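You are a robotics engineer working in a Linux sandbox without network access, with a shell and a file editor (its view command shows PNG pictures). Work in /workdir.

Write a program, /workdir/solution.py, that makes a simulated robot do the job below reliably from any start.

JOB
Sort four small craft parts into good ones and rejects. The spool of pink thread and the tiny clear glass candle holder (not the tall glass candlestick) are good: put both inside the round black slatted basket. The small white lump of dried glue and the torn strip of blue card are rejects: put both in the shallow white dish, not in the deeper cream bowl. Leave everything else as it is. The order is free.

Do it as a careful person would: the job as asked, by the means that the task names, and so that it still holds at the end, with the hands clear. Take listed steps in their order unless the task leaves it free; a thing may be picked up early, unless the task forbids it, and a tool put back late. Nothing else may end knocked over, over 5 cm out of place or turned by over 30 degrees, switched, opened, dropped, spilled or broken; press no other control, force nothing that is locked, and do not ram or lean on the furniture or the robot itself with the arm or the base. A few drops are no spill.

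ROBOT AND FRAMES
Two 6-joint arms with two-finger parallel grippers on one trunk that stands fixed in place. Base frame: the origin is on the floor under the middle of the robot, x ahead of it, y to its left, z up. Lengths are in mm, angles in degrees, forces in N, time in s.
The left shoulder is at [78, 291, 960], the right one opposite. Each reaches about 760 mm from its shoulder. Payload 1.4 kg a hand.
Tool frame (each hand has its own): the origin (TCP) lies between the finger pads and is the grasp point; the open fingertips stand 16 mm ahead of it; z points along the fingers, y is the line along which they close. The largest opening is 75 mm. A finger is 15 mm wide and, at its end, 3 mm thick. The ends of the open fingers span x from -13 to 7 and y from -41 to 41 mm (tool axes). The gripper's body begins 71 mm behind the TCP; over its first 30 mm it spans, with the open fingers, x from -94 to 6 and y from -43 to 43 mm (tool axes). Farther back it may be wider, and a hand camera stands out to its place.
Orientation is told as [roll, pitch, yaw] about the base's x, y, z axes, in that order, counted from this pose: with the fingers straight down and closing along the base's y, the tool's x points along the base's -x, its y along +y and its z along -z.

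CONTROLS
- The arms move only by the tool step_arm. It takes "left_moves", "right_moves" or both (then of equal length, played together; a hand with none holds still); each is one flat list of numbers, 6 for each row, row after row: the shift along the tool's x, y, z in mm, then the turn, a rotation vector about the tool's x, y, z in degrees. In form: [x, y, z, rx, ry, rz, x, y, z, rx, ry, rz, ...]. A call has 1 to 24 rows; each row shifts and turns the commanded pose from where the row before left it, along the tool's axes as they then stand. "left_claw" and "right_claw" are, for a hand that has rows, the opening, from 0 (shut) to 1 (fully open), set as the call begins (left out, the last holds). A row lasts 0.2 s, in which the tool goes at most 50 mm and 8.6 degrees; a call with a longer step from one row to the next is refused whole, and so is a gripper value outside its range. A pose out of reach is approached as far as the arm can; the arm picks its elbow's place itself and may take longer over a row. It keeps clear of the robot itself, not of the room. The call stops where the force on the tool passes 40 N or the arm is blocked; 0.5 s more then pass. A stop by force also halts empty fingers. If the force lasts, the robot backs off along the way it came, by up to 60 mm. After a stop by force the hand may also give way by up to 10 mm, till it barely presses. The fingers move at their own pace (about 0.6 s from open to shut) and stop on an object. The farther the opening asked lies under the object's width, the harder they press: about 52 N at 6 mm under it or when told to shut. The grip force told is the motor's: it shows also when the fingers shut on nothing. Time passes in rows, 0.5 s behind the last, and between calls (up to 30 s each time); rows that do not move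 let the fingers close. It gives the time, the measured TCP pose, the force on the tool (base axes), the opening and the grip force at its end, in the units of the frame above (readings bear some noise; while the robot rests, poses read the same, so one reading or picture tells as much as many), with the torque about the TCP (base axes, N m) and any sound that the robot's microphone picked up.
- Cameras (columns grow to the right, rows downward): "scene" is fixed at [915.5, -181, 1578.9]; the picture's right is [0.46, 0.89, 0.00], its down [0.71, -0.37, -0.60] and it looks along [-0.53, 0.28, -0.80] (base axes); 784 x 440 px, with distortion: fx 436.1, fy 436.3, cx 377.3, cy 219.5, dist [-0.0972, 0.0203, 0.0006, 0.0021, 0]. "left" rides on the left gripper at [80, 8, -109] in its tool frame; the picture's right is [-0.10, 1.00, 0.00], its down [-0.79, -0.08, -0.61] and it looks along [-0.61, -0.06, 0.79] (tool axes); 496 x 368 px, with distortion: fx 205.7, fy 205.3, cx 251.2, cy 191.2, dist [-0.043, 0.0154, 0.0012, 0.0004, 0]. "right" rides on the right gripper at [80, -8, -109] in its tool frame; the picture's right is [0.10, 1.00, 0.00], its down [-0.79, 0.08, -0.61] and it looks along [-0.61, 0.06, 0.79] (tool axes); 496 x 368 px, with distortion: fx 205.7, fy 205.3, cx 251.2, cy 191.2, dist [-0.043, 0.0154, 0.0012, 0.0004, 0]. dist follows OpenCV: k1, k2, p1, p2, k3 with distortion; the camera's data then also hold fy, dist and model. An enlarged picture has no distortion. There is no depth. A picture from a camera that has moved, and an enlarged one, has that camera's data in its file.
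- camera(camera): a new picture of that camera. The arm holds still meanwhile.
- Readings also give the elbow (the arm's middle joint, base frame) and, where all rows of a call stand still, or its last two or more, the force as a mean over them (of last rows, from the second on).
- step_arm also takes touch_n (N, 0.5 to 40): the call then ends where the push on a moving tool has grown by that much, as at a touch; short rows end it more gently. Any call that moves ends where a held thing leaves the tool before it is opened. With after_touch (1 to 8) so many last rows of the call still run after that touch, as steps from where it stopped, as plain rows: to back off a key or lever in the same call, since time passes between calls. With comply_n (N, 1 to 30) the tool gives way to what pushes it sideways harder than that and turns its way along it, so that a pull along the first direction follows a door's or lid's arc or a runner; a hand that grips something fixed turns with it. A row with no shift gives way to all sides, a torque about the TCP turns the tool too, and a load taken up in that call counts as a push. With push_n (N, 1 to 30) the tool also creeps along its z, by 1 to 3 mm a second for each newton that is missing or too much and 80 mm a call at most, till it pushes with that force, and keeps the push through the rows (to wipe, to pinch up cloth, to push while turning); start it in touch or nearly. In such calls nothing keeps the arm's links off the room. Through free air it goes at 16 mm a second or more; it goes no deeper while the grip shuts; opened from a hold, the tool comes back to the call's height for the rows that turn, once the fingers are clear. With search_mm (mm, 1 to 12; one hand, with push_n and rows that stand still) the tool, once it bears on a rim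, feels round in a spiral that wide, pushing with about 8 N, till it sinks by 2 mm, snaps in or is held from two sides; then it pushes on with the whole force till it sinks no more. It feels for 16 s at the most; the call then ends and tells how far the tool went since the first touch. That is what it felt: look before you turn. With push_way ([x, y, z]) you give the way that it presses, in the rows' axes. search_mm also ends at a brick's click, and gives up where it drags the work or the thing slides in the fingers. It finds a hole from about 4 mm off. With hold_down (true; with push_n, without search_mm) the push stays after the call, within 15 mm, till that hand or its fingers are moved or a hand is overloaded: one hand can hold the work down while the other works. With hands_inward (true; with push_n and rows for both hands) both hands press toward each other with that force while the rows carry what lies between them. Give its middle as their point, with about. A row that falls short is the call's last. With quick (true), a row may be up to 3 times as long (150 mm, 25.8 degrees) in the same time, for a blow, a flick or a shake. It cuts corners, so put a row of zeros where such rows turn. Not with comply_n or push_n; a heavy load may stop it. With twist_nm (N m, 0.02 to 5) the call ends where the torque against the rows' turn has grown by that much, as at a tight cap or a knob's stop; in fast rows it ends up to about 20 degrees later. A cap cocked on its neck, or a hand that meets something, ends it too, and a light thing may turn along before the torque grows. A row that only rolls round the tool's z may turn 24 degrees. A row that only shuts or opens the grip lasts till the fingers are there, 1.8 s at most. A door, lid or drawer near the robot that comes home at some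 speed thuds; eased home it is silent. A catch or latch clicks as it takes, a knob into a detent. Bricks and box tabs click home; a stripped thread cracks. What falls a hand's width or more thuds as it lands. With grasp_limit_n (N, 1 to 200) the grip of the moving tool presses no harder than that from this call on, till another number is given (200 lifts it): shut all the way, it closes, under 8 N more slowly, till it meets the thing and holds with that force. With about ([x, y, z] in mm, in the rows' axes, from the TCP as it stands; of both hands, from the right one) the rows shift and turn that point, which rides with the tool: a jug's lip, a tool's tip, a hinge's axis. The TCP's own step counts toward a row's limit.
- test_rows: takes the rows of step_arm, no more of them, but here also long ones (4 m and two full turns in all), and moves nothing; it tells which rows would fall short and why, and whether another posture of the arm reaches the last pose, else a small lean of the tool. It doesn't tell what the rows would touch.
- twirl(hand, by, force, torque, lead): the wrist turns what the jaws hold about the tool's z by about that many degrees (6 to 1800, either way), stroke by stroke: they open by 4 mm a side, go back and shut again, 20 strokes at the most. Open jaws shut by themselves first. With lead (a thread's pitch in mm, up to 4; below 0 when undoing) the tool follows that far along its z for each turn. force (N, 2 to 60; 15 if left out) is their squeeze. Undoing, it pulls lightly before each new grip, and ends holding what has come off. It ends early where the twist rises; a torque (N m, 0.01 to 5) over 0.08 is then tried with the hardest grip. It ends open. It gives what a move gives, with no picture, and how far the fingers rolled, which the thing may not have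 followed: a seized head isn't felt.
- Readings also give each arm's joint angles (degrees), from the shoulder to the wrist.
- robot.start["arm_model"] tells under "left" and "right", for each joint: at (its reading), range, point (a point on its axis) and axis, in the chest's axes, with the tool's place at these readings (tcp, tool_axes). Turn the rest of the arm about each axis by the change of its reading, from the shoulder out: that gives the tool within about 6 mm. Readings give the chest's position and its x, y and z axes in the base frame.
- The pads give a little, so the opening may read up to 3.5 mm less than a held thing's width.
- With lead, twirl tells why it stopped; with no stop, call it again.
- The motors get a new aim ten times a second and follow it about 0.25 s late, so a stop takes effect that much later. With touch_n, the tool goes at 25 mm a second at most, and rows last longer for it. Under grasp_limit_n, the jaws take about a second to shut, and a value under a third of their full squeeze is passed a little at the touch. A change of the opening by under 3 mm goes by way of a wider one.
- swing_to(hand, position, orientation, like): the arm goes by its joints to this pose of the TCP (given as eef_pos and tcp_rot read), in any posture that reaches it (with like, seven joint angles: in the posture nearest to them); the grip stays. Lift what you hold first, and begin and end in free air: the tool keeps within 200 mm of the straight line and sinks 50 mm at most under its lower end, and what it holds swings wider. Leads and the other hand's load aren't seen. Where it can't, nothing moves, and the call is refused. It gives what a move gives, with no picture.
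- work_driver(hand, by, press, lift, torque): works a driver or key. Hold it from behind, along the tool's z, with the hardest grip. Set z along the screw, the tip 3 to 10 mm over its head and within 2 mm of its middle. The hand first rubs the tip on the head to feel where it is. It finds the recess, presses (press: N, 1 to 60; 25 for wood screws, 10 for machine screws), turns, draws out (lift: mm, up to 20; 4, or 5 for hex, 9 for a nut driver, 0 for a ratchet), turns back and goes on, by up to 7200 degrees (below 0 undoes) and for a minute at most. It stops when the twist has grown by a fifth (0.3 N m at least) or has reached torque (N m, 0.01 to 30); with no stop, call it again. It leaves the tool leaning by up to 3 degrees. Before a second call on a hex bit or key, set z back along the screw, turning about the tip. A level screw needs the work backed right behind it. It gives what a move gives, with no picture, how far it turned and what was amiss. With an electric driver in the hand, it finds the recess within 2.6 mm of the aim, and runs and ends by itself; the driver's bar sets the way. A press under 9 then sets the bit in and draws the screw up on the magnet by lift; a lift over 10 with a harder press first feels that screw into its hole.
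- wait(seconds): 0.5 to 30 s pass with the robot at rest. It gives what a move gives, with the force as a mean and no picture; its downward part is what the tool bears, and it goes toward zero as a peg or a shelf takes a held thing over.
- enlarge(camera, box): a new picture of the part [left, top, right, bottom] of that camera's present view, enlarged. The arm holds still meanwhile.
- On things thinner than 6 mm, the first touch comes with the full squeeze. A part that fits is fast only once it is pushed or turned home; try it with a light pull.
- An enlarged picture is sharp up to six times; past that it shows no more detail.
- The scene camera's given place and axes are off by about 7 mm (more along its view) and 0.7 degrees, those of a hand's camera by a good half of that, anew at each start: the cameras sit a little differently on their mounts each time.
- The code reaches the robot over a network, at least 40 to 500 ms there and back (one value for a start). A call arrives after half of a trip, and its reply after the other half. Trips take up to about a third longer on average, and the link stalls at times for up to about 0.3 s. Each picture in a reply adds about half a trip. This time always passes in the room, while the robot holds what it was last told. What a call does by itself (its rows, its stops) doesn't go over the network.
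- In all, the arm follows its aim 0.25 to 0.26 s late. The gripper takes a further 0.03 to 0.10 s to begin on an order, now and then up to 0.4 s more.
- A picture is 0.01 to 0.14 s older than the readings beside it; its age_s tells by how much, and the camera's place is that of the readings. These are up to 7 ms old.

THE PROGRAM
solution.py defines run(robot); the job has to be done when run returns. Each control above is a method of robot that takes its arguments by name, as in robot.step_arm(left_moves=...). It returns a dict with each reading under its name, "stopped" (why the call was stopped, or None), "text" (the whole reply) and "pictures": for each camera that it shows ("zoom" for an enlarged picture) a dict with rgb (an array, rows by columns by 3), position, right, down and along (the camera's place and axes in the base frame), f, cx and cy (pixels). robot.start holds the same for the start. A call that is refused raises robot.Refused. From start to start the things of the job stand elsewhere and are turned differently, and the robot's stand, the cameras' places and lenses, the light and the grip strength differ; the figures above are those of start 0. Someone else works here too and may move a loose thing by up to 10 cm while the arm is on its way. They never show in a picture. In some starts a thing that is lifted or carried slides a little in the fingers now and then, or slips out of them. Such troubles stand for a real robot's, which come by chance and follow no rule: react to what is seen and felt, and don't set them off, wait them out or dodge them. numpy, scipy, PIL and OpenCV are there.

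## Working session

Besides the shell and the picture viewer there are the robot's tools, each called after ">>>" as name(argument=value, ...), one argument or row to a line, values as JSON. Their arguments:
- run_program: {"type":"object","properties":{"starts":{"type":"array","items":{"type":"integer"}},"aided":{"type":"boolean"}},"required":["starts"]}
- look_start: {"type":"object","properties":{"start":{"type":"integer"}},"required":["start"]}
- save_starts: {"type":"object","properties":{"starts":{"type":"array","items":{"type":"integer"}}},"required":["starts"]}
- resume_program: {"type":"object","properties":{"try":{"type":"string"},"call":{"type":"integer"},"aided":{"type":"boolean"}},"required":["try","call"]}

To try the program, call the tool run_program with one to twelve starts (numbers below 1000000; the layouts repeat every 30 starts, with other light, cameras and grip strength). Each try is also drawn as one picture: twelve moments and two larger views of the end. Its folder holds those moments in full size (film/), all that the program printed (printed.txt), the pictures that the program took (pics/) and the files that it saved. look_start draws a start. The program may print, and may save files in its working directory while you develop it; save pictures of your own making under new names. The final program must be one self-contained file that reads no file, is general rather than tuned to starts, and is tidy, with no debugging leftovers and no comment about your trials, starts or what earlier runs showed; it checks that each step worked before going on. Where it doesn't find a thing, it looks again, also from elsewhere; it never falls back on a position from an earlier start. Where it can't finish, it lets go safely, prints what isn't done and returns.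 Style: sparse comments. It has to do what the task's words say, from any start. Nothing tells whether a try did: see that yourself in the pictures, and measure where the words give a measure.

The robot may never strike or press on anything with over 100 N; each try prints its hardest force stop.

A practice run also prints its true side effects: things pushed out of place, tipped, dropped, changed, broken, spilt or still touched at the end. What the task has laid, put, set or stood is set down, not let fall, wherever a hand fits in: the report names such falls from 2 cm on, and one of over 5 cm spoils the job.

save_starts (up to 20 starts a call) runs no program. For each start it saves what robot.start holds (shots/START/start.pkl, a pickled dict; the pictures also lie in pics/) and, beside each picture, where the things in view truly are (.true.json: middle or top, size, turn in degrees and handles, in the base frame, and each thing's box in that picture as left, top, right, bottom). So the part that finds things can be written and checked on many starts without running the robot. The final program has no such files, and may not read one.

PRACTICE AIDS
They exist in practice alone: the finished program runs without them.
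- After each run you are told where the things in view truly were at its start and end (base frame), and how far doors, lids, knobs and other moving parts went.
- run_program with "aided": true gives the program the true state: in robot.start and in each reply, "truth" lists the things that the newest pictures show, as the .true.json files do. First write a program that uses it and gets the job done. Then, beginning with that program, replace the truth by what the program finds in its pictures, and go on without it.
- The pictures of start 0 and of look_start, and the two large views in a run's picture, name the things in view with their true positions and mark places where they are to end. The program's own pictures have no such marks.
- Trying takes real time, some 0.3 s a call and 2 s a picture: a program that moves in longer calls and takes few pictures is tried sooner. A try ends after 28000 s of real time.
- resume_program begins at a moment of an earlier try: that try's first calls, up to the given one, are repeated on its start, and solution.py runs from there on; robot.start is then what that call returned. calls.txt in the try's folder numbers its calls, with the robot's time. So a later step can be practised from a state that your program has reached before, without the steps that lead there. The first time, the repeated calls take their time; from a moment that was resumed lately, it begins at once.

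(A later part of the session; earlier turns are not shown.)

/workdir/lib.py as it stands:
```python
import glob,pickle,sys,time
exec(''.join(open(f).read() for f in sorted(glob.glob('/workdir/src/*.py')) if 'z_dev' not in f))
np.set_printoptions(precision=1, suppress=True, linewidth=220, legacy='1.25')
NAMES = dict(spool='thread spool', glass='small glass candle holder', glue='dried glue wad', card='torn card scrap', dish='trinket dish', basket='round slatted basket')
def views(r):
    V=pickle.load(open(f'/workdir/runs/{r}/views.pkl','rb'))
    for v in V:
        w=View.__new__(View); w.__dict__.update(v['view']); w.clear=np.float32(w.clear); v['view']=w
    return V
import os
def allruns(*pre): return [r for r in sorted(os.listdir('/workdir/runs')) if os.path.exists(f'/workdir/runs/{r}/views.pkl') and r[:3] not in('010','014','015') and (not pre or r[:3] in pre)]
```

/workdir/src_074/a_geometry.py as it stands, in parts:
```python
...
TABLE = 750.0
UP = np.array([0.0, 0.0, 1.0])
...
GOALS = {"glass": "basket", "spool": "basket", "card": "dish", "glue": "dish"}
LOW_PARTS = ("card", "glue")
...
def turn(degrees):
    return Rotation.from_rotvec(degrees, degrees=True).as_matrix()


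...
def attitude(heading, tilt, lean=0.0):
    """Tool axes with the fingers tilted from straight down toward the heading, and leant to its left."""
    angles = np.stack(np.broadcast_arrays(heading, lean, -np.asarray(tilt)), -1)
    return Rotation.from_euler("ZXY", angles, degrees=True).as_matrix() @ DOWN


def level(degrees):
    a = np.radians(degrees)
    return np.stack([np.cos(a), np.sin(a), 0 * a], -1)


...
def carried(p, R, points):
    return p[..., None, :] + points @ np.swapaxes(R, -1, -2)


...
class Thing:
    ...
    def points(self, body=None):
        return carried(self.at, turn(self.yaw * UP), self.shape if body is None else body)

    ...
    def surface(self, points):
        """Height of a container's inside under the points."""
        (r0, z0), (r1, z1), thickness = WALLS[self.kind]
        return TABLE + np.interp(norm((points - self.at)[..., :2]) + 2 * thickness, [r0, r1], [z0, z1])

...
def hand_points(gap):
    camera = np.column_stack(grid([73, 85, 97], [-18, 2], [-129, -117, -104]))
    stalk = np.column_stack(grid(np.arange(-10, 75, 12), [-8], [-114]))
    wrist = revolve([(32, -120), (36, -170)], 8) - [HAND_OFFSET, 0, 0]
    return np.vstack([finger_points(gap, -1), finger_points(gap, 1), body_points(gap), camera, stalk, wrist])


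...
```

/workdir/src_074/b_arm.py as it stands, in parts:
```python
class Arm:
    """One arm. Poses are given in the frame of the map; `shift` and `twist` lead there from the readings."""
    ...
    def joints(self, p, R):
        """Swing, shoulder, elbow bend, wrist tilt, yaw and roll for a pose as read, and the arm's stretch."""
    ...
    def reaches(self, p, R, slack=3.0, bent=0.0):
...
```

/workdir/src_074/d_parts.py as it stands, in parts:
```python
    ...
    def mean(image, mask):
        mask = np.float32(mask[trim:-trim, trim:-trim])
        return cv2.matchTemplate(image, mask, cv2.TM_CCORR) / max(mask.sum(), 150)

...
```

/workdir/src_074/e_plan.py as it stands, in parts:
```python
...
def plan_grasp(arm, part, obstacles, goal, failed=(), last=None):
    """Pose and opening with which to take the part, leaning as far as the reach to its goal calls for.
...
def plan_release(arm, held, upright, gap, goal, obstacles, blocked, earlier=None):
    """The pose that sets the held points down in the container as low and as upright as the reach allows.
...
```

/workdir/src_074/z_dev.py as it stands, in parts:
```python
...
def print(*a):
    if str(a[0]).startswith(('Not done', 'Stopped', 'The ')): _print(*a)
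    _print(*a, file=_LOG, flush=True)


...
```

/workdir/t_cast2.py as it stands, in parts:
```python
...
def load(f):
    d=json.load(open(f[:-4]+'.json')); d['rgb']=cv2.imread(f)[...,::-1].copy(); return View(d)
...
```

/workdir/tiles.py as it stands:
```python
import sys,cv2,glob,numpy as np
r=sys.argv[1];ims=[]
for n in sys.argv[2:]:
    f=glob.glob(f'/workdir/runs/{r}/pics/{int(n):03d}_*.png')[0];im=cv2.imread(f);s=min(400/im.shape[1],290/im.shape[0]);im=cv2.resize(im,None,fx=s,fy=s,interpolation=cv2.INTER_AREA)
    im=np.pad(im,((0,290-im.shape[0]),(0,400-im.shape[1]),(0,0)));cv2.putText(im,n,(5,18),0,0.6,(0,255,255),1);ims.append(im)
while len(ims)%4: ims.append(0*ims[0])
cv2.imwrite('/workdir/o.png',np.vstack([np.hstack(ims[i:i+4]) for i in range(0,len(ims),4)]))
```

View /workdir/o.png

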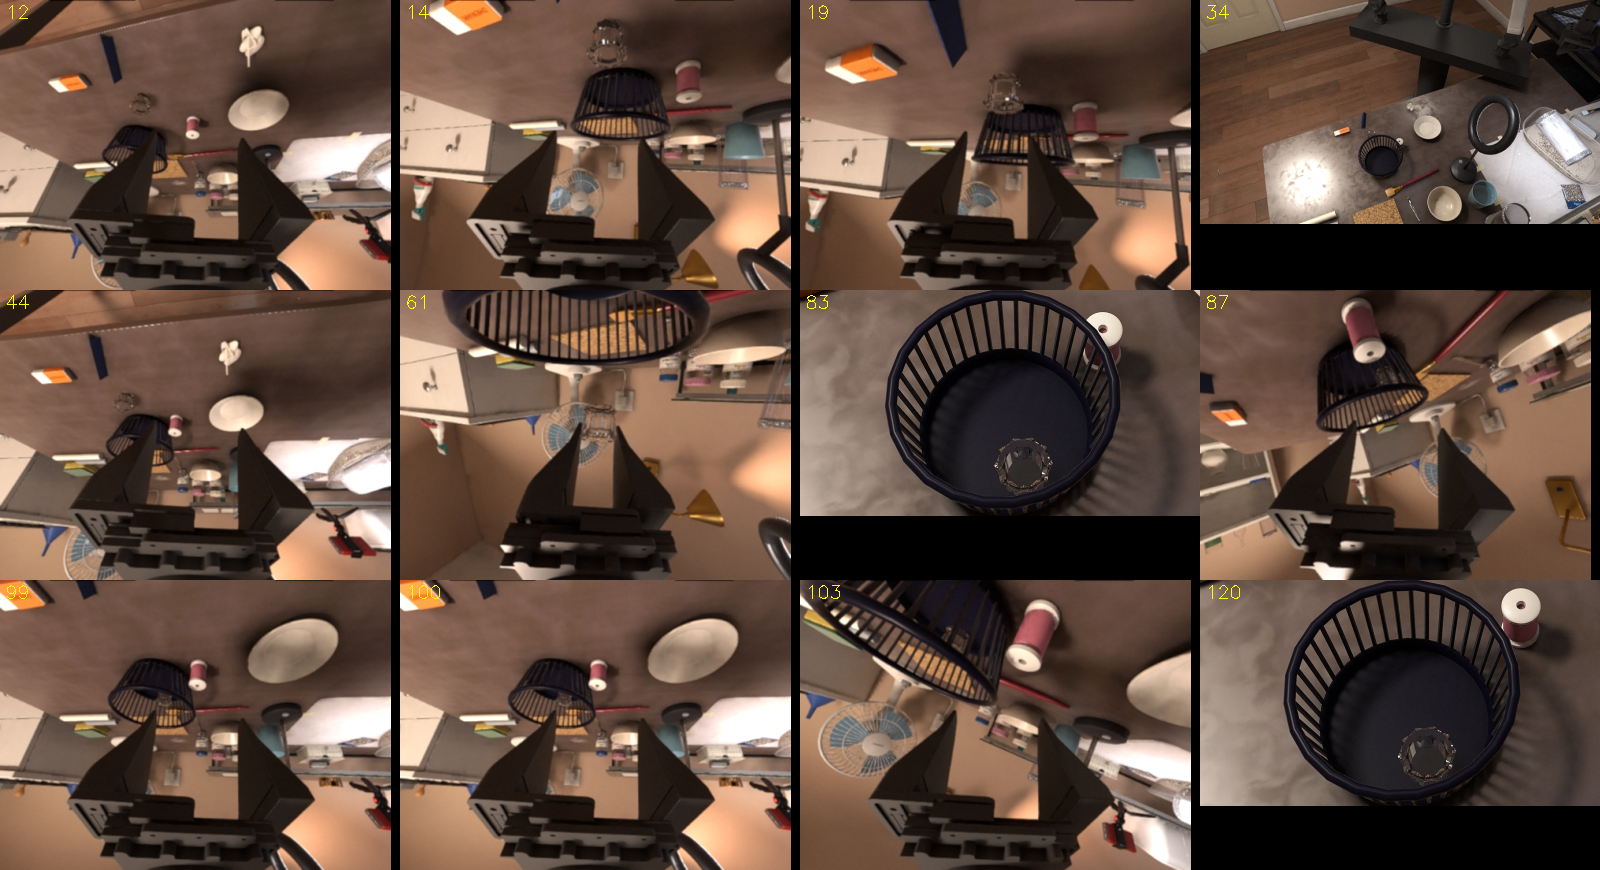

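>>> run_program(
  starts=[5054,5055,5056,5057,5058,5059,5064,5069,5062,5068,5061,5063],
)

```text
start 5054: the program ran to its end; ended at 276 s after 166 calls; force stops 0; side effects: none; picture: runs/076_start5054/film.png
truly, at the start (base frame, mm): thread spool middle [571.0, 16.0, 771.0], turned -138.0 degrees; round slatted basket middle [675.0, -99.0, 788.0], turned 121.0 degrees; small glass candle holder middle [432.0, 70.0, 764.0], turned 12.0 degrees; dried glue wad middle [322.0, 155.0, 756.0], turned -83.0 degrees; trinket dish middle [546.0, 115.0, 762.0], turned -45.0 degrees; torn card scrap middle [497.0, -62.0, 759.0], turned 160.0 degrees; ring light middle [549.0, 286.0, 955.0], turned -45.0 degrees; ring light key middle [528.0, 274.0, 772.0], slid to -0.0 (shut 0.0, open 2.0); eraser middle [589.0, -196.0, 756.0], turned -45.0 degrees
truly, at the end (base frame, mm): thread spool middle [672.0, -102.0, 779.0], turned -150.0 degrees; round slatted basket middle [674.0, -99.0, 788.0], turned 121.0 degrees; small glass candle holder middle [699.0, -104.0, 768.0], turned -11.0 degrees; dried glue wad middle [533.0, 124.0, 766.0], turned -68.0 degrees; trinket dish middle [546.0, 115.0, 762.0], turned -45.0 degrees; torn card scrap middle [549.0, 112.0, 770.0], turned -137.0 degrees; glued vase middle [290.0, 613.0, 802.0], turned -45.0 degrees; shallow plastic tub middle [309.0, 633.0, 777.0], turned -28.0 degrees; silver glitter jar lid middle [168.0, 834.0, 866.0], turned -45.0 degrees; flat glue brush middle [22.0, 810.0, 756.0], turned -53.0 degrees; silver glitter jar middle [168.0, 834.0, 811.0], turned -45.0 degrees; glue bottle lid middle [95.0, 894.0, 861.0], turned 105.0 degrees; glue bottle middle [95.0, 894.0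, 807.0], turned 105.0 degrees; tall glass candlestick middle [260.0, 861.0, 852.0], turned -35.0 degrees
truly, parts that move: ring light key slides from 0 (shut) to 2 (open) mm: -0 at the start, -0 to -0 on the way, -0 at the end; tripod clamp jaw slides from -2 (shut) to 20 (open) mm: -0.3 at the start, -0.3 to -0.3 on the way, -0.3 at the end

start 5055: the program ran to its end; ended at 556 s after 284 calls; force stops 0; side effects: none; picture: runs/076_start5055/film.png
truly, at the start (base frame, mm): thread spool middle [570.0, -126.0, 771.0], turned 106.0 degrees; round slatted basket middle [700.0, -202.0, 788.0], turned 117.0 degrees; small glass candle holder middle [417.0, 13.0, 764.0], turned -118.0 degrees; dried glue wad middle [329.0, 29.0, 756.0], turned 161.0 degrees; trinket dish middle [564.0, 12.0, 762.0], turned -138.0 degrees; torn card scrap middle [347.0, -91.0, 759.0], turned 142.0 degrees; ring light middle [549.0, 215.0, 955.0], turned -45.0 degrees; ring light key middle [528.0, 203.0, 772.0], slid to -0.0 (shut 0.0, open 2.0); eraser middle [589.0, -267.0, 756.0], turned -45.0 degrees
truly, at the end (base frame, mm): thread spool middle [693.0, -204.0, 775.0], turned 95.0 degrees; round slatted basket middle [700.0, -202.0, 788.0], turned 117.0 degrees; small glass candle holder middle [737.0, -206.0, 768.0], turned -146.0 degrees; dried glue wad middle [581.0, 1.0, 766.0], turned 161.0 degrees; trinket dish middle [563.0, 12.0, 762.0], turned -138.0 degrees; torn card scrap middle [561.0, 16.0, 769.0], turned -151.0 degrees; glued vase middle [290.0, 542.0, 802.0], turned -45.0 degrees; shallow plastic tub middle [309.0, 562.0, 777.0], turned -28.0 degrees
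truly, parts that move: ring light key slides from 0 (shut) to 2 (open) mm: -0 at the start, -0 to -0 on the way, -0 at the end
Not done: the glue is not in the dish.

start 5056: the program ran to its end; ended at 284 s after 173 calls; force stops 0; side effects: none; picture: runs/076_start5056/film.png
truly, at the start (base frame, mm): thread spool middle [576.0, -105.0, 771.0], turned 118.0 degrees; round slatted basket middle [747.0, -146.0, 788.0], turned -171.0 degrees; small glass candle holder middle [606.0, 12.0, 764.0], turned 122.0 degrees; dried glue wad middle [330.0, 28.0, 756.0], turned -152.0 degrees; trinket dish middle [430.0, 115.0, 762.0], turned -134.0 degrees; torn card scrap middle [457.0, -128.0, 759.0], turned -40.0 degrees; ring light middle [549.0, 286.0, 955.0], turned -45.0 degrees; eraser middle [589.0, -196.0, 756.0], turned -45.0 degrees; ring light key middle [528.0, 274.0, 772.0], slid to -0.0 (shut 0.0, open 2.0)
truly, at the end (base frame, mm): thread spool middle [738.0, -153.0, 775.0], turned 112.0 degrees; round slatted basket middle [746.0, -147.0, 788.0], turned -171.0 degrees; small glass candle holder middle [775.0, -133.0, 768.0], turned 93.0 degrees; dried glue wad middle [441.0, 133.0, 766.0], turned 176.0 degrees; trinket dish middle [430.0, 115.0, 762.0], turned -134.0 degrees; torn card scrap middle [431.0, 110.0, 765.0], turned -20.0 degrees; glued vase middle [290.0, 613.0, 802.0], turned -45.0 degrees; shallow plastic tub middle [309.0, 633.0, 777.0], turned -28.0 degrees; silver glitter jar lid middle [168.0, 834.0, 866.0], turned -45.0 degrees; flat glue brush middle [22.0, 810.0, 756.0], turned -53.0 degrees; silver glitter jar middle [168.0, 834.0, 811.0], turned -45.0 degrees; glue bottle lid middle [95.0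, 894.0, 861.0], turned 105.0 degrees
truly, parts that move: ring light key slides from 0 (shut) to 2 (open) mm: -0 at the start, -0 to -0 on the way, -0 at the end

start 5057: the program ran to its end; ended at 530 s after 317 calls; force stops 0; side effects: none; picture: runs/076_start5057/film.png
truly, at the start (base frame, mm): thread spool middle [493.0, -30.0, 771.0], turned -117.0 degrees; round slatted basket middle [727.0, -145.0, 788.0], turned 23.0 degrees; small glass candle holder middle [619.0, -28.0, 764.0], turned -84.0 degrees; dried glue wad middle [413.0, 2.0, 756.0], turned -92.0 degrees; trinket dish middle [462.0, 87.0, 762.0], turned -46.0 degrees; torn card scrap middle [548.0, -80.0, 759.0], turned 72.0 degrees; ring light middle [549.0, 286.0, 955.0], turned -45.0 degrees; eraser middle [589.0, -196.0, 756.0], turned -45.0 degrees; ring light key middle [528.0, 274.0, 772.0], slid to -0.0 (shut 0.0, open 2.0)
truly, at the end (base frame, mm): thread spool middle [762.0, -151.0, 775.0], turned -132.0 degrees; round slatted basket middle [727.0, -145.0, 788.0], turned 23.0 degrees; small glass candle holder middle [713.0, -15.0, 764.0], turned -81.0 degrees; dried glue wad middle [447.0, 108.0, 768.0], turned -23.0 degrees; trinket dish middle [461.0, 88.0, 762.0], turned -45.0 degrees; torn card scrap middle [466.0, 82.0, 770.0], turned 37.0 degrees; glued vase middle [290.0, 613.0, 802.0], turned -45.0 degrees; glue dish middle [176.0, 719.0, 763.0], turned -26.0 degrees; shallow plastic tub middle [309.0, 633.0, 777.0], turned -28.0 degrees; silver glitter jar lid middle [168.0, 834.0, 866.0], turned -45.0 degrees; flat glue brush middle [22.0, 810.0, 756.0], turned -53.0 degrees; silver glitter jar middle [168.0, 834.0, 811.0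], turned -45.0 degrees; glue bottle lid middle [95.0, 894.0, 861.0], turned 105.0 degrees; plastic offcut middle [93.0, 851.0, 751.0], turned -38.0 degrees; glue bottle middle [95.0, 894.0, 807.0], turned 105.0 degrees; tall glass candlestick middle [260.0, 861.0, 852.0], turned -35.0 degrees
truly, parts that move: ring light key slides from 0 (shut) to 2 (open) mm: -0 at the start, -0 to -0 on the way, -0 at the end
Not done: the glass is not in the basket.

start 5058: the program ran to its end; ended at 248 s after 157 calls; force stops 0; side effects: none; picture: runs/076_start5058/film.png
truly, at the start (base frame, mm): thread spool middle [505.0, -212.0, 771.0], turned 147.0 degrees; round slatted basket middle [617.0, -130.0, 788.0], turned -39.0 degrees; small glass candle holder middle [497.0, -76.0, 764.0], turned -45.0 degrees; dried glue wad middle [339.0, 79.0, 756.0], turned 131.0 degrees; trinket dish middle [470.0, 47.0, 762.0], turned 101.0 degrees; torn card scrap middle [395.0, -121.0, 759.0], turned -77.0 degrees; ring light middle [549.0, 215.0, 955.0], turned -45.0 degrees; eraser middle [589.0, -267.0, 756.0], turned -45.0 degrees; ring light key middle [528.0, 203.0, 772.0], slid to -0.0 (shut 0.0, open 2.0)
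truly, at the end (base frame, mm): thread spool middle [653.0, -126.0, 775.0], turned 134.0 degrees; round slatted basket middle [617.0, -130.0, 788.0], turned -39.0 degrees; small glass candle holder middle [619.0, -115.0, 768.0], turned -88.0 degrees; dried glue wad middle [483.0, 44.0, 764.0], turned 46.0 degrees; trinket dish middle [469.0, 47.0, 762.0], turned 101.0 degrees; torn card scrap middle [458.0, 50.0, 772.0], turned -110.0 degrees; glue dish middle [176.0, 648.0, 763.0], turned -26.0 degrees; glued vase middle [290.0, 542.0, 802.0], turned -45.0 degrees; flat glue brush middle [22.0, 739.0, 756.0], turned -53.0 degrees; shallow plastic tub middle [309.0, 562.0, 777.0], turned -28.0 degrees; silver glitter jar middle [168.0, 764.0, 811.0], turned -45.0 degrees; plastic offcut middle [94.0, 780.0, 751.0], turned -38.0 degrees
truly, parts that move: ring light key slides from 0 (shut) to 2 (open) mm: -0 at the start, -0 to -0 on the way, -0 at the end

start 5059: the program ran to its end; ended at 294 s after 186 calls; force stops 0; side effects: none; picture: runs/076_start5059/film.png
truly, at the start (base frame, mm): thread spool middle [479.0, 33.0, 771.0], turned -93.0 degrees; round slatted basket middle [730.0, 2.0, 788.0], turned -45.0 degrees; small glass candle holder middle [540.0, -18.0, 764.0], turned -52.0 degrees; dried glue wad middle [371.0, 93.0, 756.0], turned -23.0 degrees; trinket dish middle [474.0, 185.0, 762.0], turned -138.0 degrees; torn card scrap middle [490.0, -66.0, 759.0], turned -178.0 degrees; ring light middle [585.0, 321.0, 955.0], turned -45.0 degrees; ring light key middle [564.0, 309.0, 772.0], slid to -0.0 (shut 0.0, open 2.0)
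truly, at the end (base frame, mm): thread spool middle [751.0, 4.0, 775.0], turned -102.0 degrees; round slatted basket middle [725.0, 1.0, 788.0], turned -45.0 degrees; small glass candle holder middle [715.0, 3.0, 768.0], turned -58.0 degrees; dried glue wad middle [479.0, 170.0, 766.0], turned -61.0 degrees; trinket dish middle [474.0, 185.0, 762.0], turned -138.0 degrees; torn card scrap middle [472.0, 188.0, 769.0], turned -133.0 degrees; glued vase middle [325.0, 648.0, 802.0], turned -45.0 degrees; glue dish middle [211.0, 754.0, 763.0], turned -26.0 degrees; shallow plastic tub middle [344.0, 668.0, 777.0], turned -28.0 degrees; flat glue brush middle [57.0, 845.0, 756.0], turned -53.0 degrees; silver glitter jar lid middle [204.0, 870.0, 866.0], turned -45.0 degrees; silver glitter jar middle [204.0, 870.0, 811.0], turned -45.0 degrees
truly, parts that move: ring light key slides from 0 (shut) to 2 (open) mm: -0 at the start, -0 to -0 on the way, -0 at the end

start 5064: the program ran to its end; ended at 316 s after 195 calls; force stops 0; side effects: thread spool was let fall 3 cm into its place; picture: runs/076_start5064/film.png
truly, at the start (base frame, mm): thread spool middle [682.0, 11.0, 771.0], turned -100.0 degrees; round slatted basket middle [793.0, -120.0, 788.0], turned 146.0 degrees; small glass candle holder middle [453.0, 50.0, 764.0], turned -142.0 degrees; dried glue wad middle [428.0, 150.0, 756.0], turned -149.0 degrees; trinket dish middle [617.0, 115.0, 762.0], turned -45.0 degrees; torn card scrap middle [595.0, -64.0, 759.0], turned 15.0 degrees; ring light middle [620.0, 286.0, 955.0], turned -45.0 degrees; eraser middle [659.0, -196.0, 756.0], turned -45.0 degrees
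truly, at the end (base frame, mm): thread spool middle [780.0, -152.0, 775.0], turned -146.0 degrees; round slatted basket middle [793.0, -120.0, 788.0], turned 145.0 degrees; small glass candle holder middle [800.0, -131.0, 768.0], turned -163.0 degrees; dried glue wad middle [624.0, 102.0, 764.0], turned -109.0 degrees; trinket dish middle [617.0, 116.0, 762.0], turned -45.0 degrees; torn card scrap middle [614.0, 121.0, 770.0], turned 35.0 degrees; glue dish middle [246.0, 719.0, 763.0], turned -26.0 degrees; glued vase middle [361.0, 613.0, 802.0], turned -45.0 degrees; flat glue brush middle [93.0, 810.0, 756.0], turned -53.0 degrees; silver glitter jar lid middle [239.0, 834.0, 866.0], turned -45.0 degrees; shallow plastic tub middle [379.0, 633.0, 777.0], turned -28.0 degrees; silver glitter jar middle [239.0, 834.0, 811.0], turned -45.0 degrees; glue bottle lid middle [166.0, 894.0, 861.0], turned 105.0 degrees
truly, parts that move: ring light key slides from 0 (shut) to 2 (open) mm: -0 at the start, -0 to -0 on the way, -0 at the end

start 5069: the program ran to its end; ended at 259 s after 153 calls; force stops 0; side effects: thread spool was let fall 2 cm into its place; small glass candle holder was let fall 3 cm into its place; picture: runs/076_start5069/film.png
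truly, at the start (base frame, mm): thread spool middle [621.0, -82.0, 771.0], turned -31.0 degrees; round slatted basket middle [803.0, -115.0, 788.0], turned -164.0 degrees; small glass candle holder middle [485.0, 115.0, 764.0], turned -129.0 degrees; dried glue wad middle [363.0, 153.0, 756.0], turned 24.0 degrees; trinket dish middle [597.0, 36.0, 762.0], turned -121.0 degrees; torn card scrap middle [534.0, -57.0, 759.0], turned 149.0 degrees; ring light middle [585.0, 321.0, 955.0], turned -45.0 degrees
truly, at the end (base frame, mm): thread spool middle [776.0, -133.0, 775.0], turned -40.0 degrees; round slatted basket middle [799.0, -119.0, 788.0], turned -163.0 degrees; small glass candle holder middle [793.0, -109.0, 768.0], turned -164.0 degrees; dried glue wad middle [597.0, 20.0, 766.0], turned -101.0 degrees; trinket dish middle [596.0, 35.0, 762.0], turned -121.0 degrees; torn card scrap middle [595.0, 37.0, 767.0], turned -167.0 degrees; glued vase middle [325.0, 648.0, 802.0], turned -45.0 degrees; shallow plastic tub middle [344.0, 668.0, 777.0], turned -28.0 degrees; flat glue brush middle [57.0, 845.0, 756.0], turned -53.0 degrees; silver glitter jar lid middle [203.0, 870.0, 866.0], turned -45.0 degrees; silver glitter jar middle [203.0, 870.0, 811.0], turned -45.0 degrees
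truly, parts that move: ring light key slides from 0 (shut) to 2 (open) mm: -0 at the start, -0 to -0 on the way, -0 at the end

start 5062: the program ran to its end; ended at 290 s after 183 calls; force stops 0; side effects: small glass candle holder was let fall 3 cm into its place; picture: runs/076_start5062/film.png
truly, at the start (base frame, mm): thread spool middle [641.0, 18.0, 771.0], turned 64.0 degrees; round slatted basket middle [765.0, -33.0, 788.0], turned -45.0 degrees; small glass candle holder middle [651.0, -109.0, 764.0], turned 67.0 degrees; dried glue wad middle [392.0, 60.0, 756.0], turned -11.0 degrees; trinket dish middle [545.0, 69.0, 762.0], turned -31.0 degrees; torn card scrap middle [514.0, -33.0, 759.0], turned -54.0 degrees; ring light middle [620.0, 286.0, 955.0], turned -45.0 degrees; eraser middle [659.0, -196.0, 756.0], turned -45.0 degrees
truly, at the end (base frame, mm): thread spool middle [783.0, -52.0, 768.0], turned 140.0 degrees; round slatted basket middle [761.0, -35.0, 788.0], turned -45.0 degrees; small glass candle holder middle [758.0, -21.0, 768.0], turned 53.0 degrees; dried glue wad middle [538.0, 48.0, 766.0], turned -58.0 degrees; trinket dish middle [547.0, 68.0, 762.0], turned -28.0 degrees; torn card scrap middle [549.0, 71.0, 769.0], turned -17.0 degrees; glued vase middle [361.0, 613.0, 802.0], turned -45.0 degrees; flat glue brush middle [93.0, 810.0, 756.0], turned -53.0 degrees; silver glitter jar lid middle [239.0, 834.0, 866.0], turned -45.0 degrees; shallow plastic tub middle [379.0, 633.0, 777.0], turned -28.0 degrees; silver glitter jar middle [239.0, 834.0, 811.0], turned -45.0 degrees
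truly, parts that move: ring light key slides from 0 (shut) to 2 (open) mm: -0 at the start, -0 to -0 on the way, -0 at the end
The spool was let go in the basket, but could not be made out there.

start 5068: the program ran to its end; ended at 287 s after 169 calls; force stops 0; side effects: small glass candle holder was let fall 3 cm into its place; picture: runs/076_start5068/film.png
truly, at the start (base frame, mm): thread spool middle [574.0, -119.0, 771.0], turned 121.0 degrees; round slatted basket middle [765.0, -33.0, 788.0], turned -45.0 degrees; small glass candle holder middle [649.0, -120.0, 764.0], turned -139.0 degrees; dried glue wad middle [505.0, -78.0, 756.0], turned -38.0 degrees; trinket dish middle [632.0, 88.0, 762.0], turned 35.0 degrees; torn card scrap middle [527.0, 28.0, 759.0], turned 42.0 degrees; ring light middle [620.0, 286.0, 955.0], turned -45.0 degrees
truly, at the end (base frame, mm): thread spool middle [790.0, -23.0, 768.0], turned 96.0 degrees; round slatted basket middle [762.0, -32.0, 788.0], turned -47.0 degrees; small glass candle holder middle [756.0, -49.0, 768.0], turned -125.0 degrees; dried glue wad middle [618.0, 97.0, 764.0], turned -65.0 degrees; trinket dish middle [631.0, 89.0, 762.0], turned 34.0 degrees; torn card scrap middle [645.0, 74.0, 775.0], turned 21.0 degrees; glued vase middle [361.0, 613.0, 802.0], turned -45.0 degrees; shallow plastic tub middle [379.0, 633.0, 777.0], turned -28.0 degrees
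truly, parts that move: ring light key slides from 0 (shut) to 2 (open) mm: -0 at the start, -0 to -0 on the way, -0 at the end

start 5061: the program ran to its end; ended at 348 s after 193 calls; force stops 1, the hardest at 40 N; side effects: none; picture: runs/076_start5061/film.png
truly, at the start (base frame, mm): thread spool middle [661.0, 17.0, 771.0], turned 129.0 degrees; round slatted basket middle [744.0, -93.0, 788.0], turned -135.0 degrees; small glass candle holder middle [441.0, -10.0, 764.0], turned 145.0 degrees; dried glue wad middle [318.0, 147.0, 756.0], turned 169.0 degrees; trinket dish middle [464.0, 101.0, 762.0], turned -132.0 degrees; torn card scrap middle [513.0, -127.0, 759.0], turned -108.0 degrees; ring light middle [549.0, 286.0, 955.0], turned -45.0 degrees; ring light key middle [528.0, 274.0, 772.0], slid to -0.0 (shut 0.0, open 2.0); eraser middle [589.0, -196.0, 756.0], turned -45.0 degrees
truly, at the end (base frame, mm): thread spool middle [731.0, -105.0, 775.0], turned 114.0 degrees; round slatted basket middle [739.0, -100.0, 788.0], turned -133.0 degrees; small glass candle holder middle [775.0, -97.0, 768.0], turned 133.0 degrees; dried glue wad middle [470.0, 85.0, 767.0], turned 116.0 degrees; trinket dish middle [464.0, 101.0, 762.0], turned -132.0 degrees; torn card scrap middle [463.0, 101.0, 769.0], turned -134.0 degrees; glued vase middle [290.0, 613.0, 802.0], turned -45.0 degrees; glue dish middle [176.0, 719.0, 763.0], turned -26.0 degrees; shallow plastic tub middle [309.0, 633.0, 777.0], turned -28.0 degrees; silver glitter jar lid middle [168.0, 834.0, 866.0], turned -45.0 degrees; flat glue brush middle [22.0, 810.0, 756.0], turned -53.0 degrees; silver glitter jar middle [168.0, 834.0, 811.0], turned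 -45.0 degrees; glue bottle lid middle [95.0, 894.0, 861.0], turned 105.0 degrees; plastic offcut middle [93.0, 851.0, 751.0], turned -38.0 degrees
truly, parts that move: ring light key slides from 0 (shut) to 2 (open) mm: -0 at the start, -0 to -0 on the way, -0 at the end

start 5063: the program ran to its end; ended at 314 s after 169 calls; force stops 0; side effects: none; picture: runs/076_start5063/film.png
truly, at the start (base frame, mm): thread spool middle [618.0, -113.0, 771.0], turned 47.0 degrees; round slatted basket middle [730.0, -69.0, 788.0], turned -45.0 degrees; small glass candle holder middle [601.0, -31.0, 764.0], turned -23.0 degrees; dried glue wad middle [350.0, 32.0, 756.0], turned 104.0 degrees; trinket dish middle [582.0, 80.0, 762.0], turned -45.0 degrees; torn card scrap middle [488.0, -92.0, 759.0], turned 104.0 degrees; ring light middle [585.0, 251.0, 955.0], turned -45.0 degrees; ring light key middle [563.0, 239.0, 772.0], slid to -0.0 (shut 0.0, open 2.0); eraser middle [624.0, -231.0, 756.0], turned -45.0 degrees
truly, at the end (base frame, mm): thread spool middle [712.0, -79.0, 775.0], turned 48.0 degrees; round slatted basket middle [727.0, -74.0, 788.0], turned -43.0 degrees; small glass candle holder middle [751.0, -71.0, 768.0], turned -16.0 degrees; dried glue wad middle [574.0, 97.0, 767.0], turned 43.0 degrees; trinket dish middle [581.0, 80.0, 762.0], turned -46.0 degrees; torn card scrap middle [588.0, 75.0, 770.0], turned 38.0 degrees; glued vase middle [325.0, 578.0, 802.0], turned -45.0 degrees; shallow plastic tub middle [344.0, 598.0, 777.0], turned -28.0 degrees
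truly, parts that move: ring light key slides from 0 (shut) to 2 (open) mm: -0 at the start, -0 to -0 on the way, -0 at the end
```

```bash
cd /workdir && ls runs/076_start5057/pics | grep png | head -60 | tr '\n' ' '; python3 tiles.py 076_start5057 $(ls runs/076_start5057/pics | grep png | sed -n '4p;9,27p' | cut -c1-3)
```

```text
000_left.png 000_right.png 000_scene.png 001_scene.png 002_zoom.png 003_zoom.png 009_right.png 011_right.png 012_zoom.png 016_right.png 017_zoom.png 026_scene.png 027_zoom.png 028_scene.png 029_zoom.png 030_zoom.png 038_right.png 039_right.png 040_zoom.png 046_scene.png 047_zoom.png 048_scene.png 049_zoom.png 050_zoom.png 058_right.png 059_right.png 060_zoom.png 066_scene.png 067_zoom.png 071_right.png 072_zoom.png 075_right.png 076_zoom.png 087_right.png 091_scene.png 096_scene.png 104_scene.png 105_zoom.png 109_right.png 110_zoom.png 113_right.png 114_zoom.png 127_right.png 132_scene.png 134_scene.png 142_scene.png 143_zoom.png 146_right.png 147_zoom.png 151_right.png 152_zoom.png 162_right.png 166_scene.png 168_scene.png 176_scene.png 177_zoom.png 179_scene.png 180_zoom.png 181_zoom.png 182_zoom.png 
```

View /workdir/o.png

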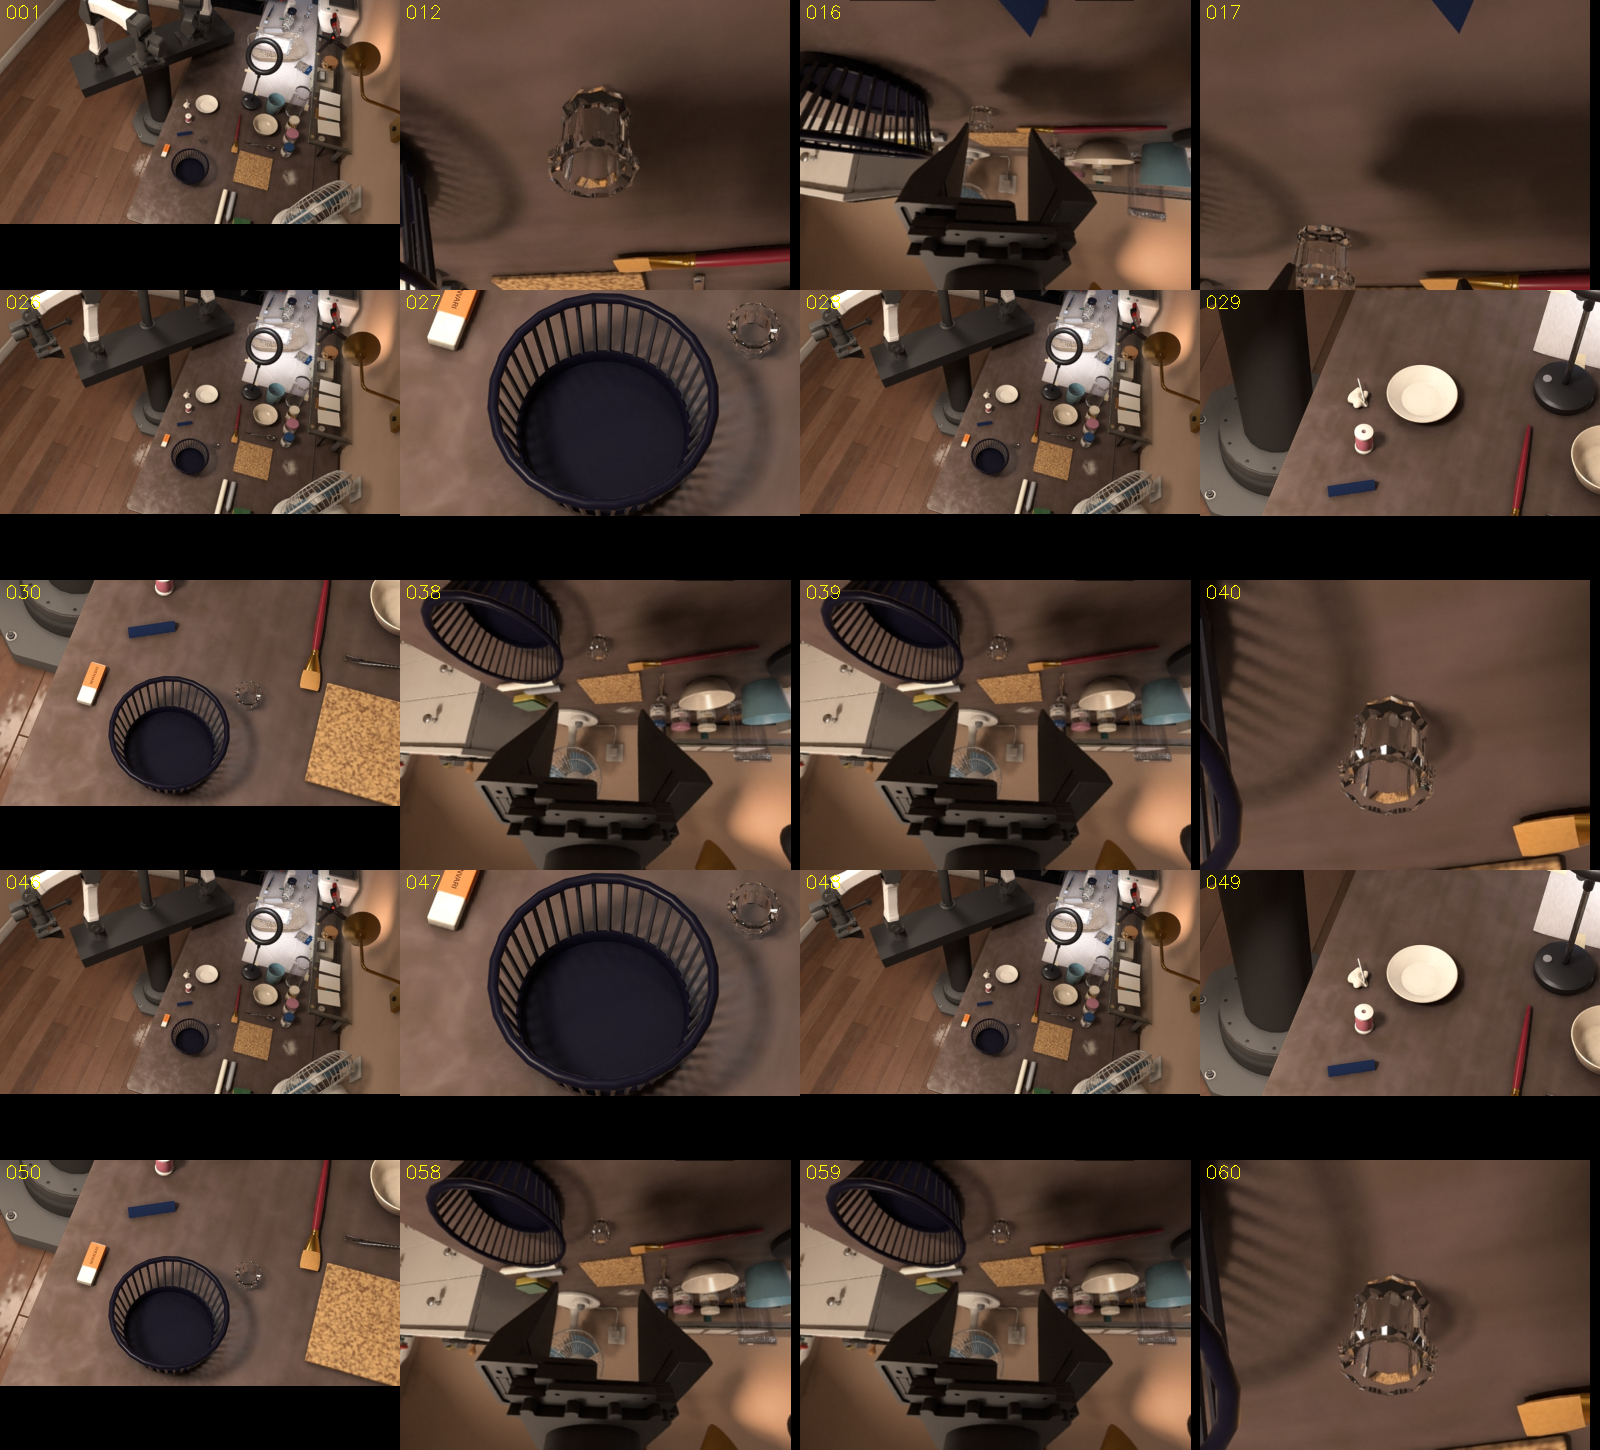

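```bash
cd /workdir && cat > t_far.py <<'E'
from lib import *
st=pickle.load(open('shots/600/start.pkl','rb'))
class R_: start=st
arm=Arm(R_,'right')
basket=Thing('basket',(727,-145))
for kind in GOALS:
    goal=basket if GOALS[kind]=='basket' else Thing('dish',(460,90))
    res=[]
    for yaw in (0,45,90) if kind in LOW_PARTS else (0,):
        r=600
        while plan_grasp(arm,Thing(kind,arm.base+(r+4)*level(28),28+yaw),[],goal): r+=4
        p,R,g=plan_grasp(arm,Thing(kind,arm.base+r*level(28),28+yaw),[],goal)
        res.append((r,arm.joints(p,R)[0][3:].round()))
    print(kind,res)
for tip in (8,20,34):
  print('tip height',tip)
  for roll in (0,15,30,45,90):
    row=[]
    for tilt in (40,45,50,55,60,65,70,75):
        R=attitude(28,tilt)@turn(roll*UP)
        r=np.arange(600,820,2);p=arm.base*[1,1,0]+r[:,None]*level(28)+(TABLE+tip)*UP-16*R[:,2]
        ok=arm.reaches(p,np.broadcast_to(R,(len(r),3,3)),slack=1)
        H=hand_points(50);low=carried(p[0],R,H[H[:,2]<-50])[:,2].min()-TABLE
        row.append('%d:%d/%d'%(tilt,r[ok].max() if ok.any() else 0,low))
    print('  roll',roll,*row)
E
python3 t_far.py; python3 - <<'E'
import glob,json,numpy as np
seen={}
for d in glob.glob('/workdir/shots/*'):
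    s=int(d.split('/')[-1])%30
    for f in glob.glob(d+'/pics/*.true.json'):
        T=json.load(open(f));T=T if isinstance(T,list) else T.get('things',T)
        for t in T:
            if 'centre' in t: seen.setdefault(s,{})[t['name']]=t['centre']
for n in ('thread spool','small glass candle holder','torn card scrap','dried glue wad','trinket dish','round slatted basket'):
    print(n,sorted(int(np.hypot(v[n][0]-60,v[n][1]+300)) for v in seen.values() if n in v))
E
```

```text
glass [(712, array([53.,  2., 27.]))]
spool [(720, array([57., -5., 21.]))]
card [(708, array([46.,  1., 15.])), (700, array([45., 10., 24.])), (640, array([31., 36., 59.]))]
glue [(680, array([45., -0., -0.])), (680, array([45.,  8., 15.])), (656, array([38., 27., 38.]))]
tip height 8
  roll 0 40:664/37 45:684/24 50:702/10 55:718/-2 60:732/-16 65:744/-29 70:754/-42 75:762/-54
  roll 15 40:666/36 45:684/23 50:702/9 55:718/-3 60:732/-17 65:744/-30 70:754/-43 75:762/-55
  roll 30 40:668/39 45:688/27 50:706/13 55:720/0 60:734/-12 65:746/-25 70:756/-38 75:762/-50
  roll 45 40:674/33 45:692/27 50:708/20 55:724/10 60:738/-2 65:748/-14 70:756/-27 75:762/-39
  roll 90 40:696/27 45:712/20 50:726/13 55:740/6 60:748/-1 65:756/-8 70:760/-15 75:762/-22
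tip height 20
  roll 0 40:664/49 45:684/36 50:702/22 55:718/9 60:734/-4 65:746/-17 70:756/-30 75:764/-42
  roll 15 40:664/48 45:684/35 50:702/21 55:720/8 60:734/-5 65:746/-18 70:756/-31 75:764/-43
  roll 30 40:668/51 45:688/39 50:706/25 55:722/12 60:736/0 65:748/-13 70:756/-26 75:764/-38
  roll 45 40:672/45 45:692/39 50:710/32 55:724/22 60:738/9 65:750/-2 70:758/-15 75:764/-27
  roll 90 40:696/39 45:714/32 50:728/25 55:740/18 60:750/10 65:758/3 70:762/-3 75:764/-10
tip height 34
  roll 0 40:662/63 45:682/50 50:702/36 55:718/23 60:734/9 65:746/-3 70:758/-16 75:766/-28
  roll 15 40:664/62 45:684/49 50:702/35 55:720/22 60:734/8 65:748/-4 70:758/-17 75:766/-29
  roll 30 40:666/65 45:686/53 50:704/39 55:722/26 60:736/13 65:748/0 70:758/-12 75:766/-24
  roll 45 40:672/59 45:692/53 50:708/46 55:724/36 60:738/23 65:750/11 70:760/-1 75:766/-13
  roll 90 40:696/53 45:714/46 50:728/39 55:742/32 60:752/24 65:760/17 70:766/10 75:768/3
thread spool [408, 411, 415, 419, 450, 453, 470, 477, 483, 500, 503, 503, 510, 516, 531, 535, 538, 538, 544, 551, 588, 590, 600, 601, 608, 647, 656, 662, 679, 695]
small glass candle holder [400, 427, 431, 435, 446, 455, 456, 474, 478, 482, 491, 506, 507, 524, 526, 535, 547, 550, 552, 556, 565, 573, 594, 604, 607, 615, 621, 621, 628, 666]
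torn card scrap [355, 379, 410, 412, 430, 432, 432, 439, 449, 451, 457, 464, 468, 473, 475, 479, 481, 484, 489, 495, 497, 501, 526, 526, 532, 535, 538, 570, 584, 596]
dried glue wad [361, 411, 415, 421, 424, 424, 425, 437, 439, 440, 457, 462, 464, 470, 477, 488, 489, 489, 492, 497, 497, 501, 510, 511, 516, 524, 525, 542, 544, 581]
trinket dish [522, 537, 555, 557, 558, 568, 573, 585, 586, 589, 592, 596, 599, 609, 610, 632, 633, 637, 637, 639, 639, 639, 640, 640, 642, 645, 645, 645, 691, 694]
round slatted basket [582, 616, 623, 624, 624, 624, 641, 647, 647, 654, 660, 664, 670, 672, 684, 686, 694, 697, 704, 708, 708, 708, 712, 714, 734, 753, 753, 753, 754, 765]
```

```bash
cd /workdir && cat > t_moves.py <<'E'
import glob,re,json,numpy as np
M=[];n=0
for f in sorted(glob.glob('runs/*/dev.txt')):
    if f[5:8]<'016': continue
    T=open(f).read()
    if 'err [' not in T or T.count('PICK')<4: continue
    n+=1
    for m in re.finditer(r'MOVED (.*?) (\[.*?\]) (\[.*?\]) call (\d+)',T):
        a,b=np.array(json.loads(m[2])),np.array(json.loads(m[3]))
        if np.hypot(*(a-b)[:2])>35 and abs(a[2]-b[2])<1.5 and a[2] in (771,764,756,759,762,788):
            M.append((m[1],int(np.hypot(a[0]-60,a[1]+300)),int(np.hypot(b[0]-60,b[1]+300)),int(np.hypot(*(a-b)[:2])),f[5:-8],m[4]))
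print(n,len(M))
for k in sorted({m[0] for m in M}): print(k,sorted({m[1:4] for m in M if m[0]==k}))
E
python3 t_moves.py
```

```text
115 40
dried glue wad [(581, 551, 42)]
round slatted basket [(623, 558, 80), (673, 685, 63), (753, 757, 72), (754, 752, 58)]
small glass candle holder [(435, 469, 68), (456, 498, 53), (506, 573, 67), (538, 535, 69), (550, 537, 58), (550, 564, 61), (552, 513, 67), (556, 595, 75), (573, 628, 59), (615, 621, 40), (628, 589, 59), (628, 595, 85)]
thread spool [(411, 390, 54), (415, 482, 67), (450, 546, 96), (500, 556, 60), (501, 456, 59), (503, 465, 51), (516, 444, 83), (535, 578, 67), (535, 607, 72), (588, 544, 67), (593, 591, 73), (600, 670, 80)]
torn card scrap [(352, 426, 75), (430, 432, 72), (432, 454, 39), (483, 489, 76), (489, 551, 83), (495, 539, 53), (584, 653, 69), (606, 570, 43)]
trinket dish [(555, 616, 60), (646, 640, 58)]
wide glue brush [(703, 733, 38)]
```

```bash
cd /workdir && cat > t_far2.py <<'E'
from lib import *
st=pickle.load(open('shots/600/start.pkl','rb'))
class R_: start=st
arm=Arm(R_,'right')
for kind in GOALS:
    row=[]
    for r in (range(740,850,15) if GOALS[kind]=='basket' else range(680,790,15)):
        goal=Thing(GOALS[kind],arm.base+r*level(25));part=Thing(kind,arm.base+500*level(35),35+25)
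        p,R,g=plan_grasp(arm,part,[goal],goal);held=(part.points()-p)@R
        pl=plan_release(arm,held,R,40 if kind!='card' else 27,goal,[goal],[])
        row.append('%d:%s'%(r,pl and int(carried(pl[0],pl[1],held)[:,2].mean()-goal.surface(goal.at)-(held@R[2]).mean()+(held@R[2]).min())))
    print(kind,*row)
E
python3 t_far2.py; ls runs/076_start5055/pics | grep png | sed -n '36,75p' | tr '\n' ' '
```

```text
glass 740:34 755:34 770:40 785:46 800:None 815:None 830:None 845:None
spool 740:26 755:29 770:34 785:35 800:38 815:None 830:None 845:None
card 680:15 695:15 710:16 725:17 740:19 755:None 770:None 785:None
glue 680:4 695:4 710:9 725:13 740:17 755:23 770:30 785:None
101_scene.png 102_zoom.png 104_right.png 105_zoom.png 109_right.png 110_zoom.png 112_right.png 133_right.png 134_zoom.png 137_right.png 138_zoom.png 155_right.png 160_scene.png 162_scene.png 170_scene.png 173_right.png 174_zoom.png 176_right.png 177_zoom.png 181_right.png 182_zoom.png 195_right.png 201_scene.png 204_scene.png 212_scene.png 215_right.png 216_zoom.png 221_scene.png 222_zoom.png 223_zoom.png 224_scene.png 225_zoom.png 226_zoom.png 227_zoom.png 228_zoom.png 229_zoom.png 230_zoom.png 234_right.png 235_zoom.png 243_scene.png 
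```

```bash
cd /workdir && python3 tiles.py 076_start5055 170 174 177 182 195 204 212 215 216 222 223 235 && cp o.png o1.png; ls runs/076_start5055/pics | grep png | sed -n '76,130p' | tr '\n' ' '; grep -n "force\|stop" runs/076_start5061/calls.txt runs/076_start5061/printed.txt| head;  ls runs/076_start5061/pics | grep png | tr '\n' ' '
```

```text
246_right.png 247_zoom.png 252_scene.png 253_zoom.png 254_zoom.png 255_scene.png 256_zoom.png 257_zoom.png 258_zoom.png 259_zoom.png 260_zoom.png 261_zoom.png 265_right.png 266_zoom.png 274_scene.png 277_right.png 278_zoom.png 282_scene.png 283_zoom.png 284_zoom.png 285_scene.png 286_zoom.png 287_zoom.png 288_zoom.png 289_zoom.png 290_zoom.png 291_zoom.png 295_right.png 296_zoom.png 303_scene.png 306_right.png 307_zoom.png 311_scene.png 312_zoom.png 313_zoom.png 314_scene.png 315_zoom.png 316_zoom.png 317_zoom.png 318_zoom.png 319_zoom.png 320_zoom.png 000_left.png 000_right.png 000_scene.png 001_scene.png 002_zoom.png 003_zoom.png 004_zoom.png 006_zoom.png 012_right.png 014_right.png 015_zoom.png 019_right.png 020_zoom.png 032_right.png 037_scene.png 041_scene.png 052_scene.png 053_zoom.png 057_right.png 058_zoom.png 062_right.png 063_zoom.png 073_right.png 078_scene.png 083_scene.png 093_scene.png 094_zoom.png 098_right.png 099_zoom.png 102_right.png 103_zoom.png 123_scene.png 124_zoom.png 125_scene.png 126_zoom.png 127_zoom.png 128_zoom.png 129_zoom.png 133_right.png 134_zoom.png 137_right.png 138_zoom.png 157_right.png 162_scene.png 164_scene.png 172_scene.png 173_zoom.png 176_right.png 177_zoom.png 181_right.png 182_zoom.png 202_right.png 207_scene.png 209_scene.png 217_scene.png 218_zoom.png 220_scene.png 221_zoom.png 222_zoom.png 223_zoom.png 224_zoom.png 
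```

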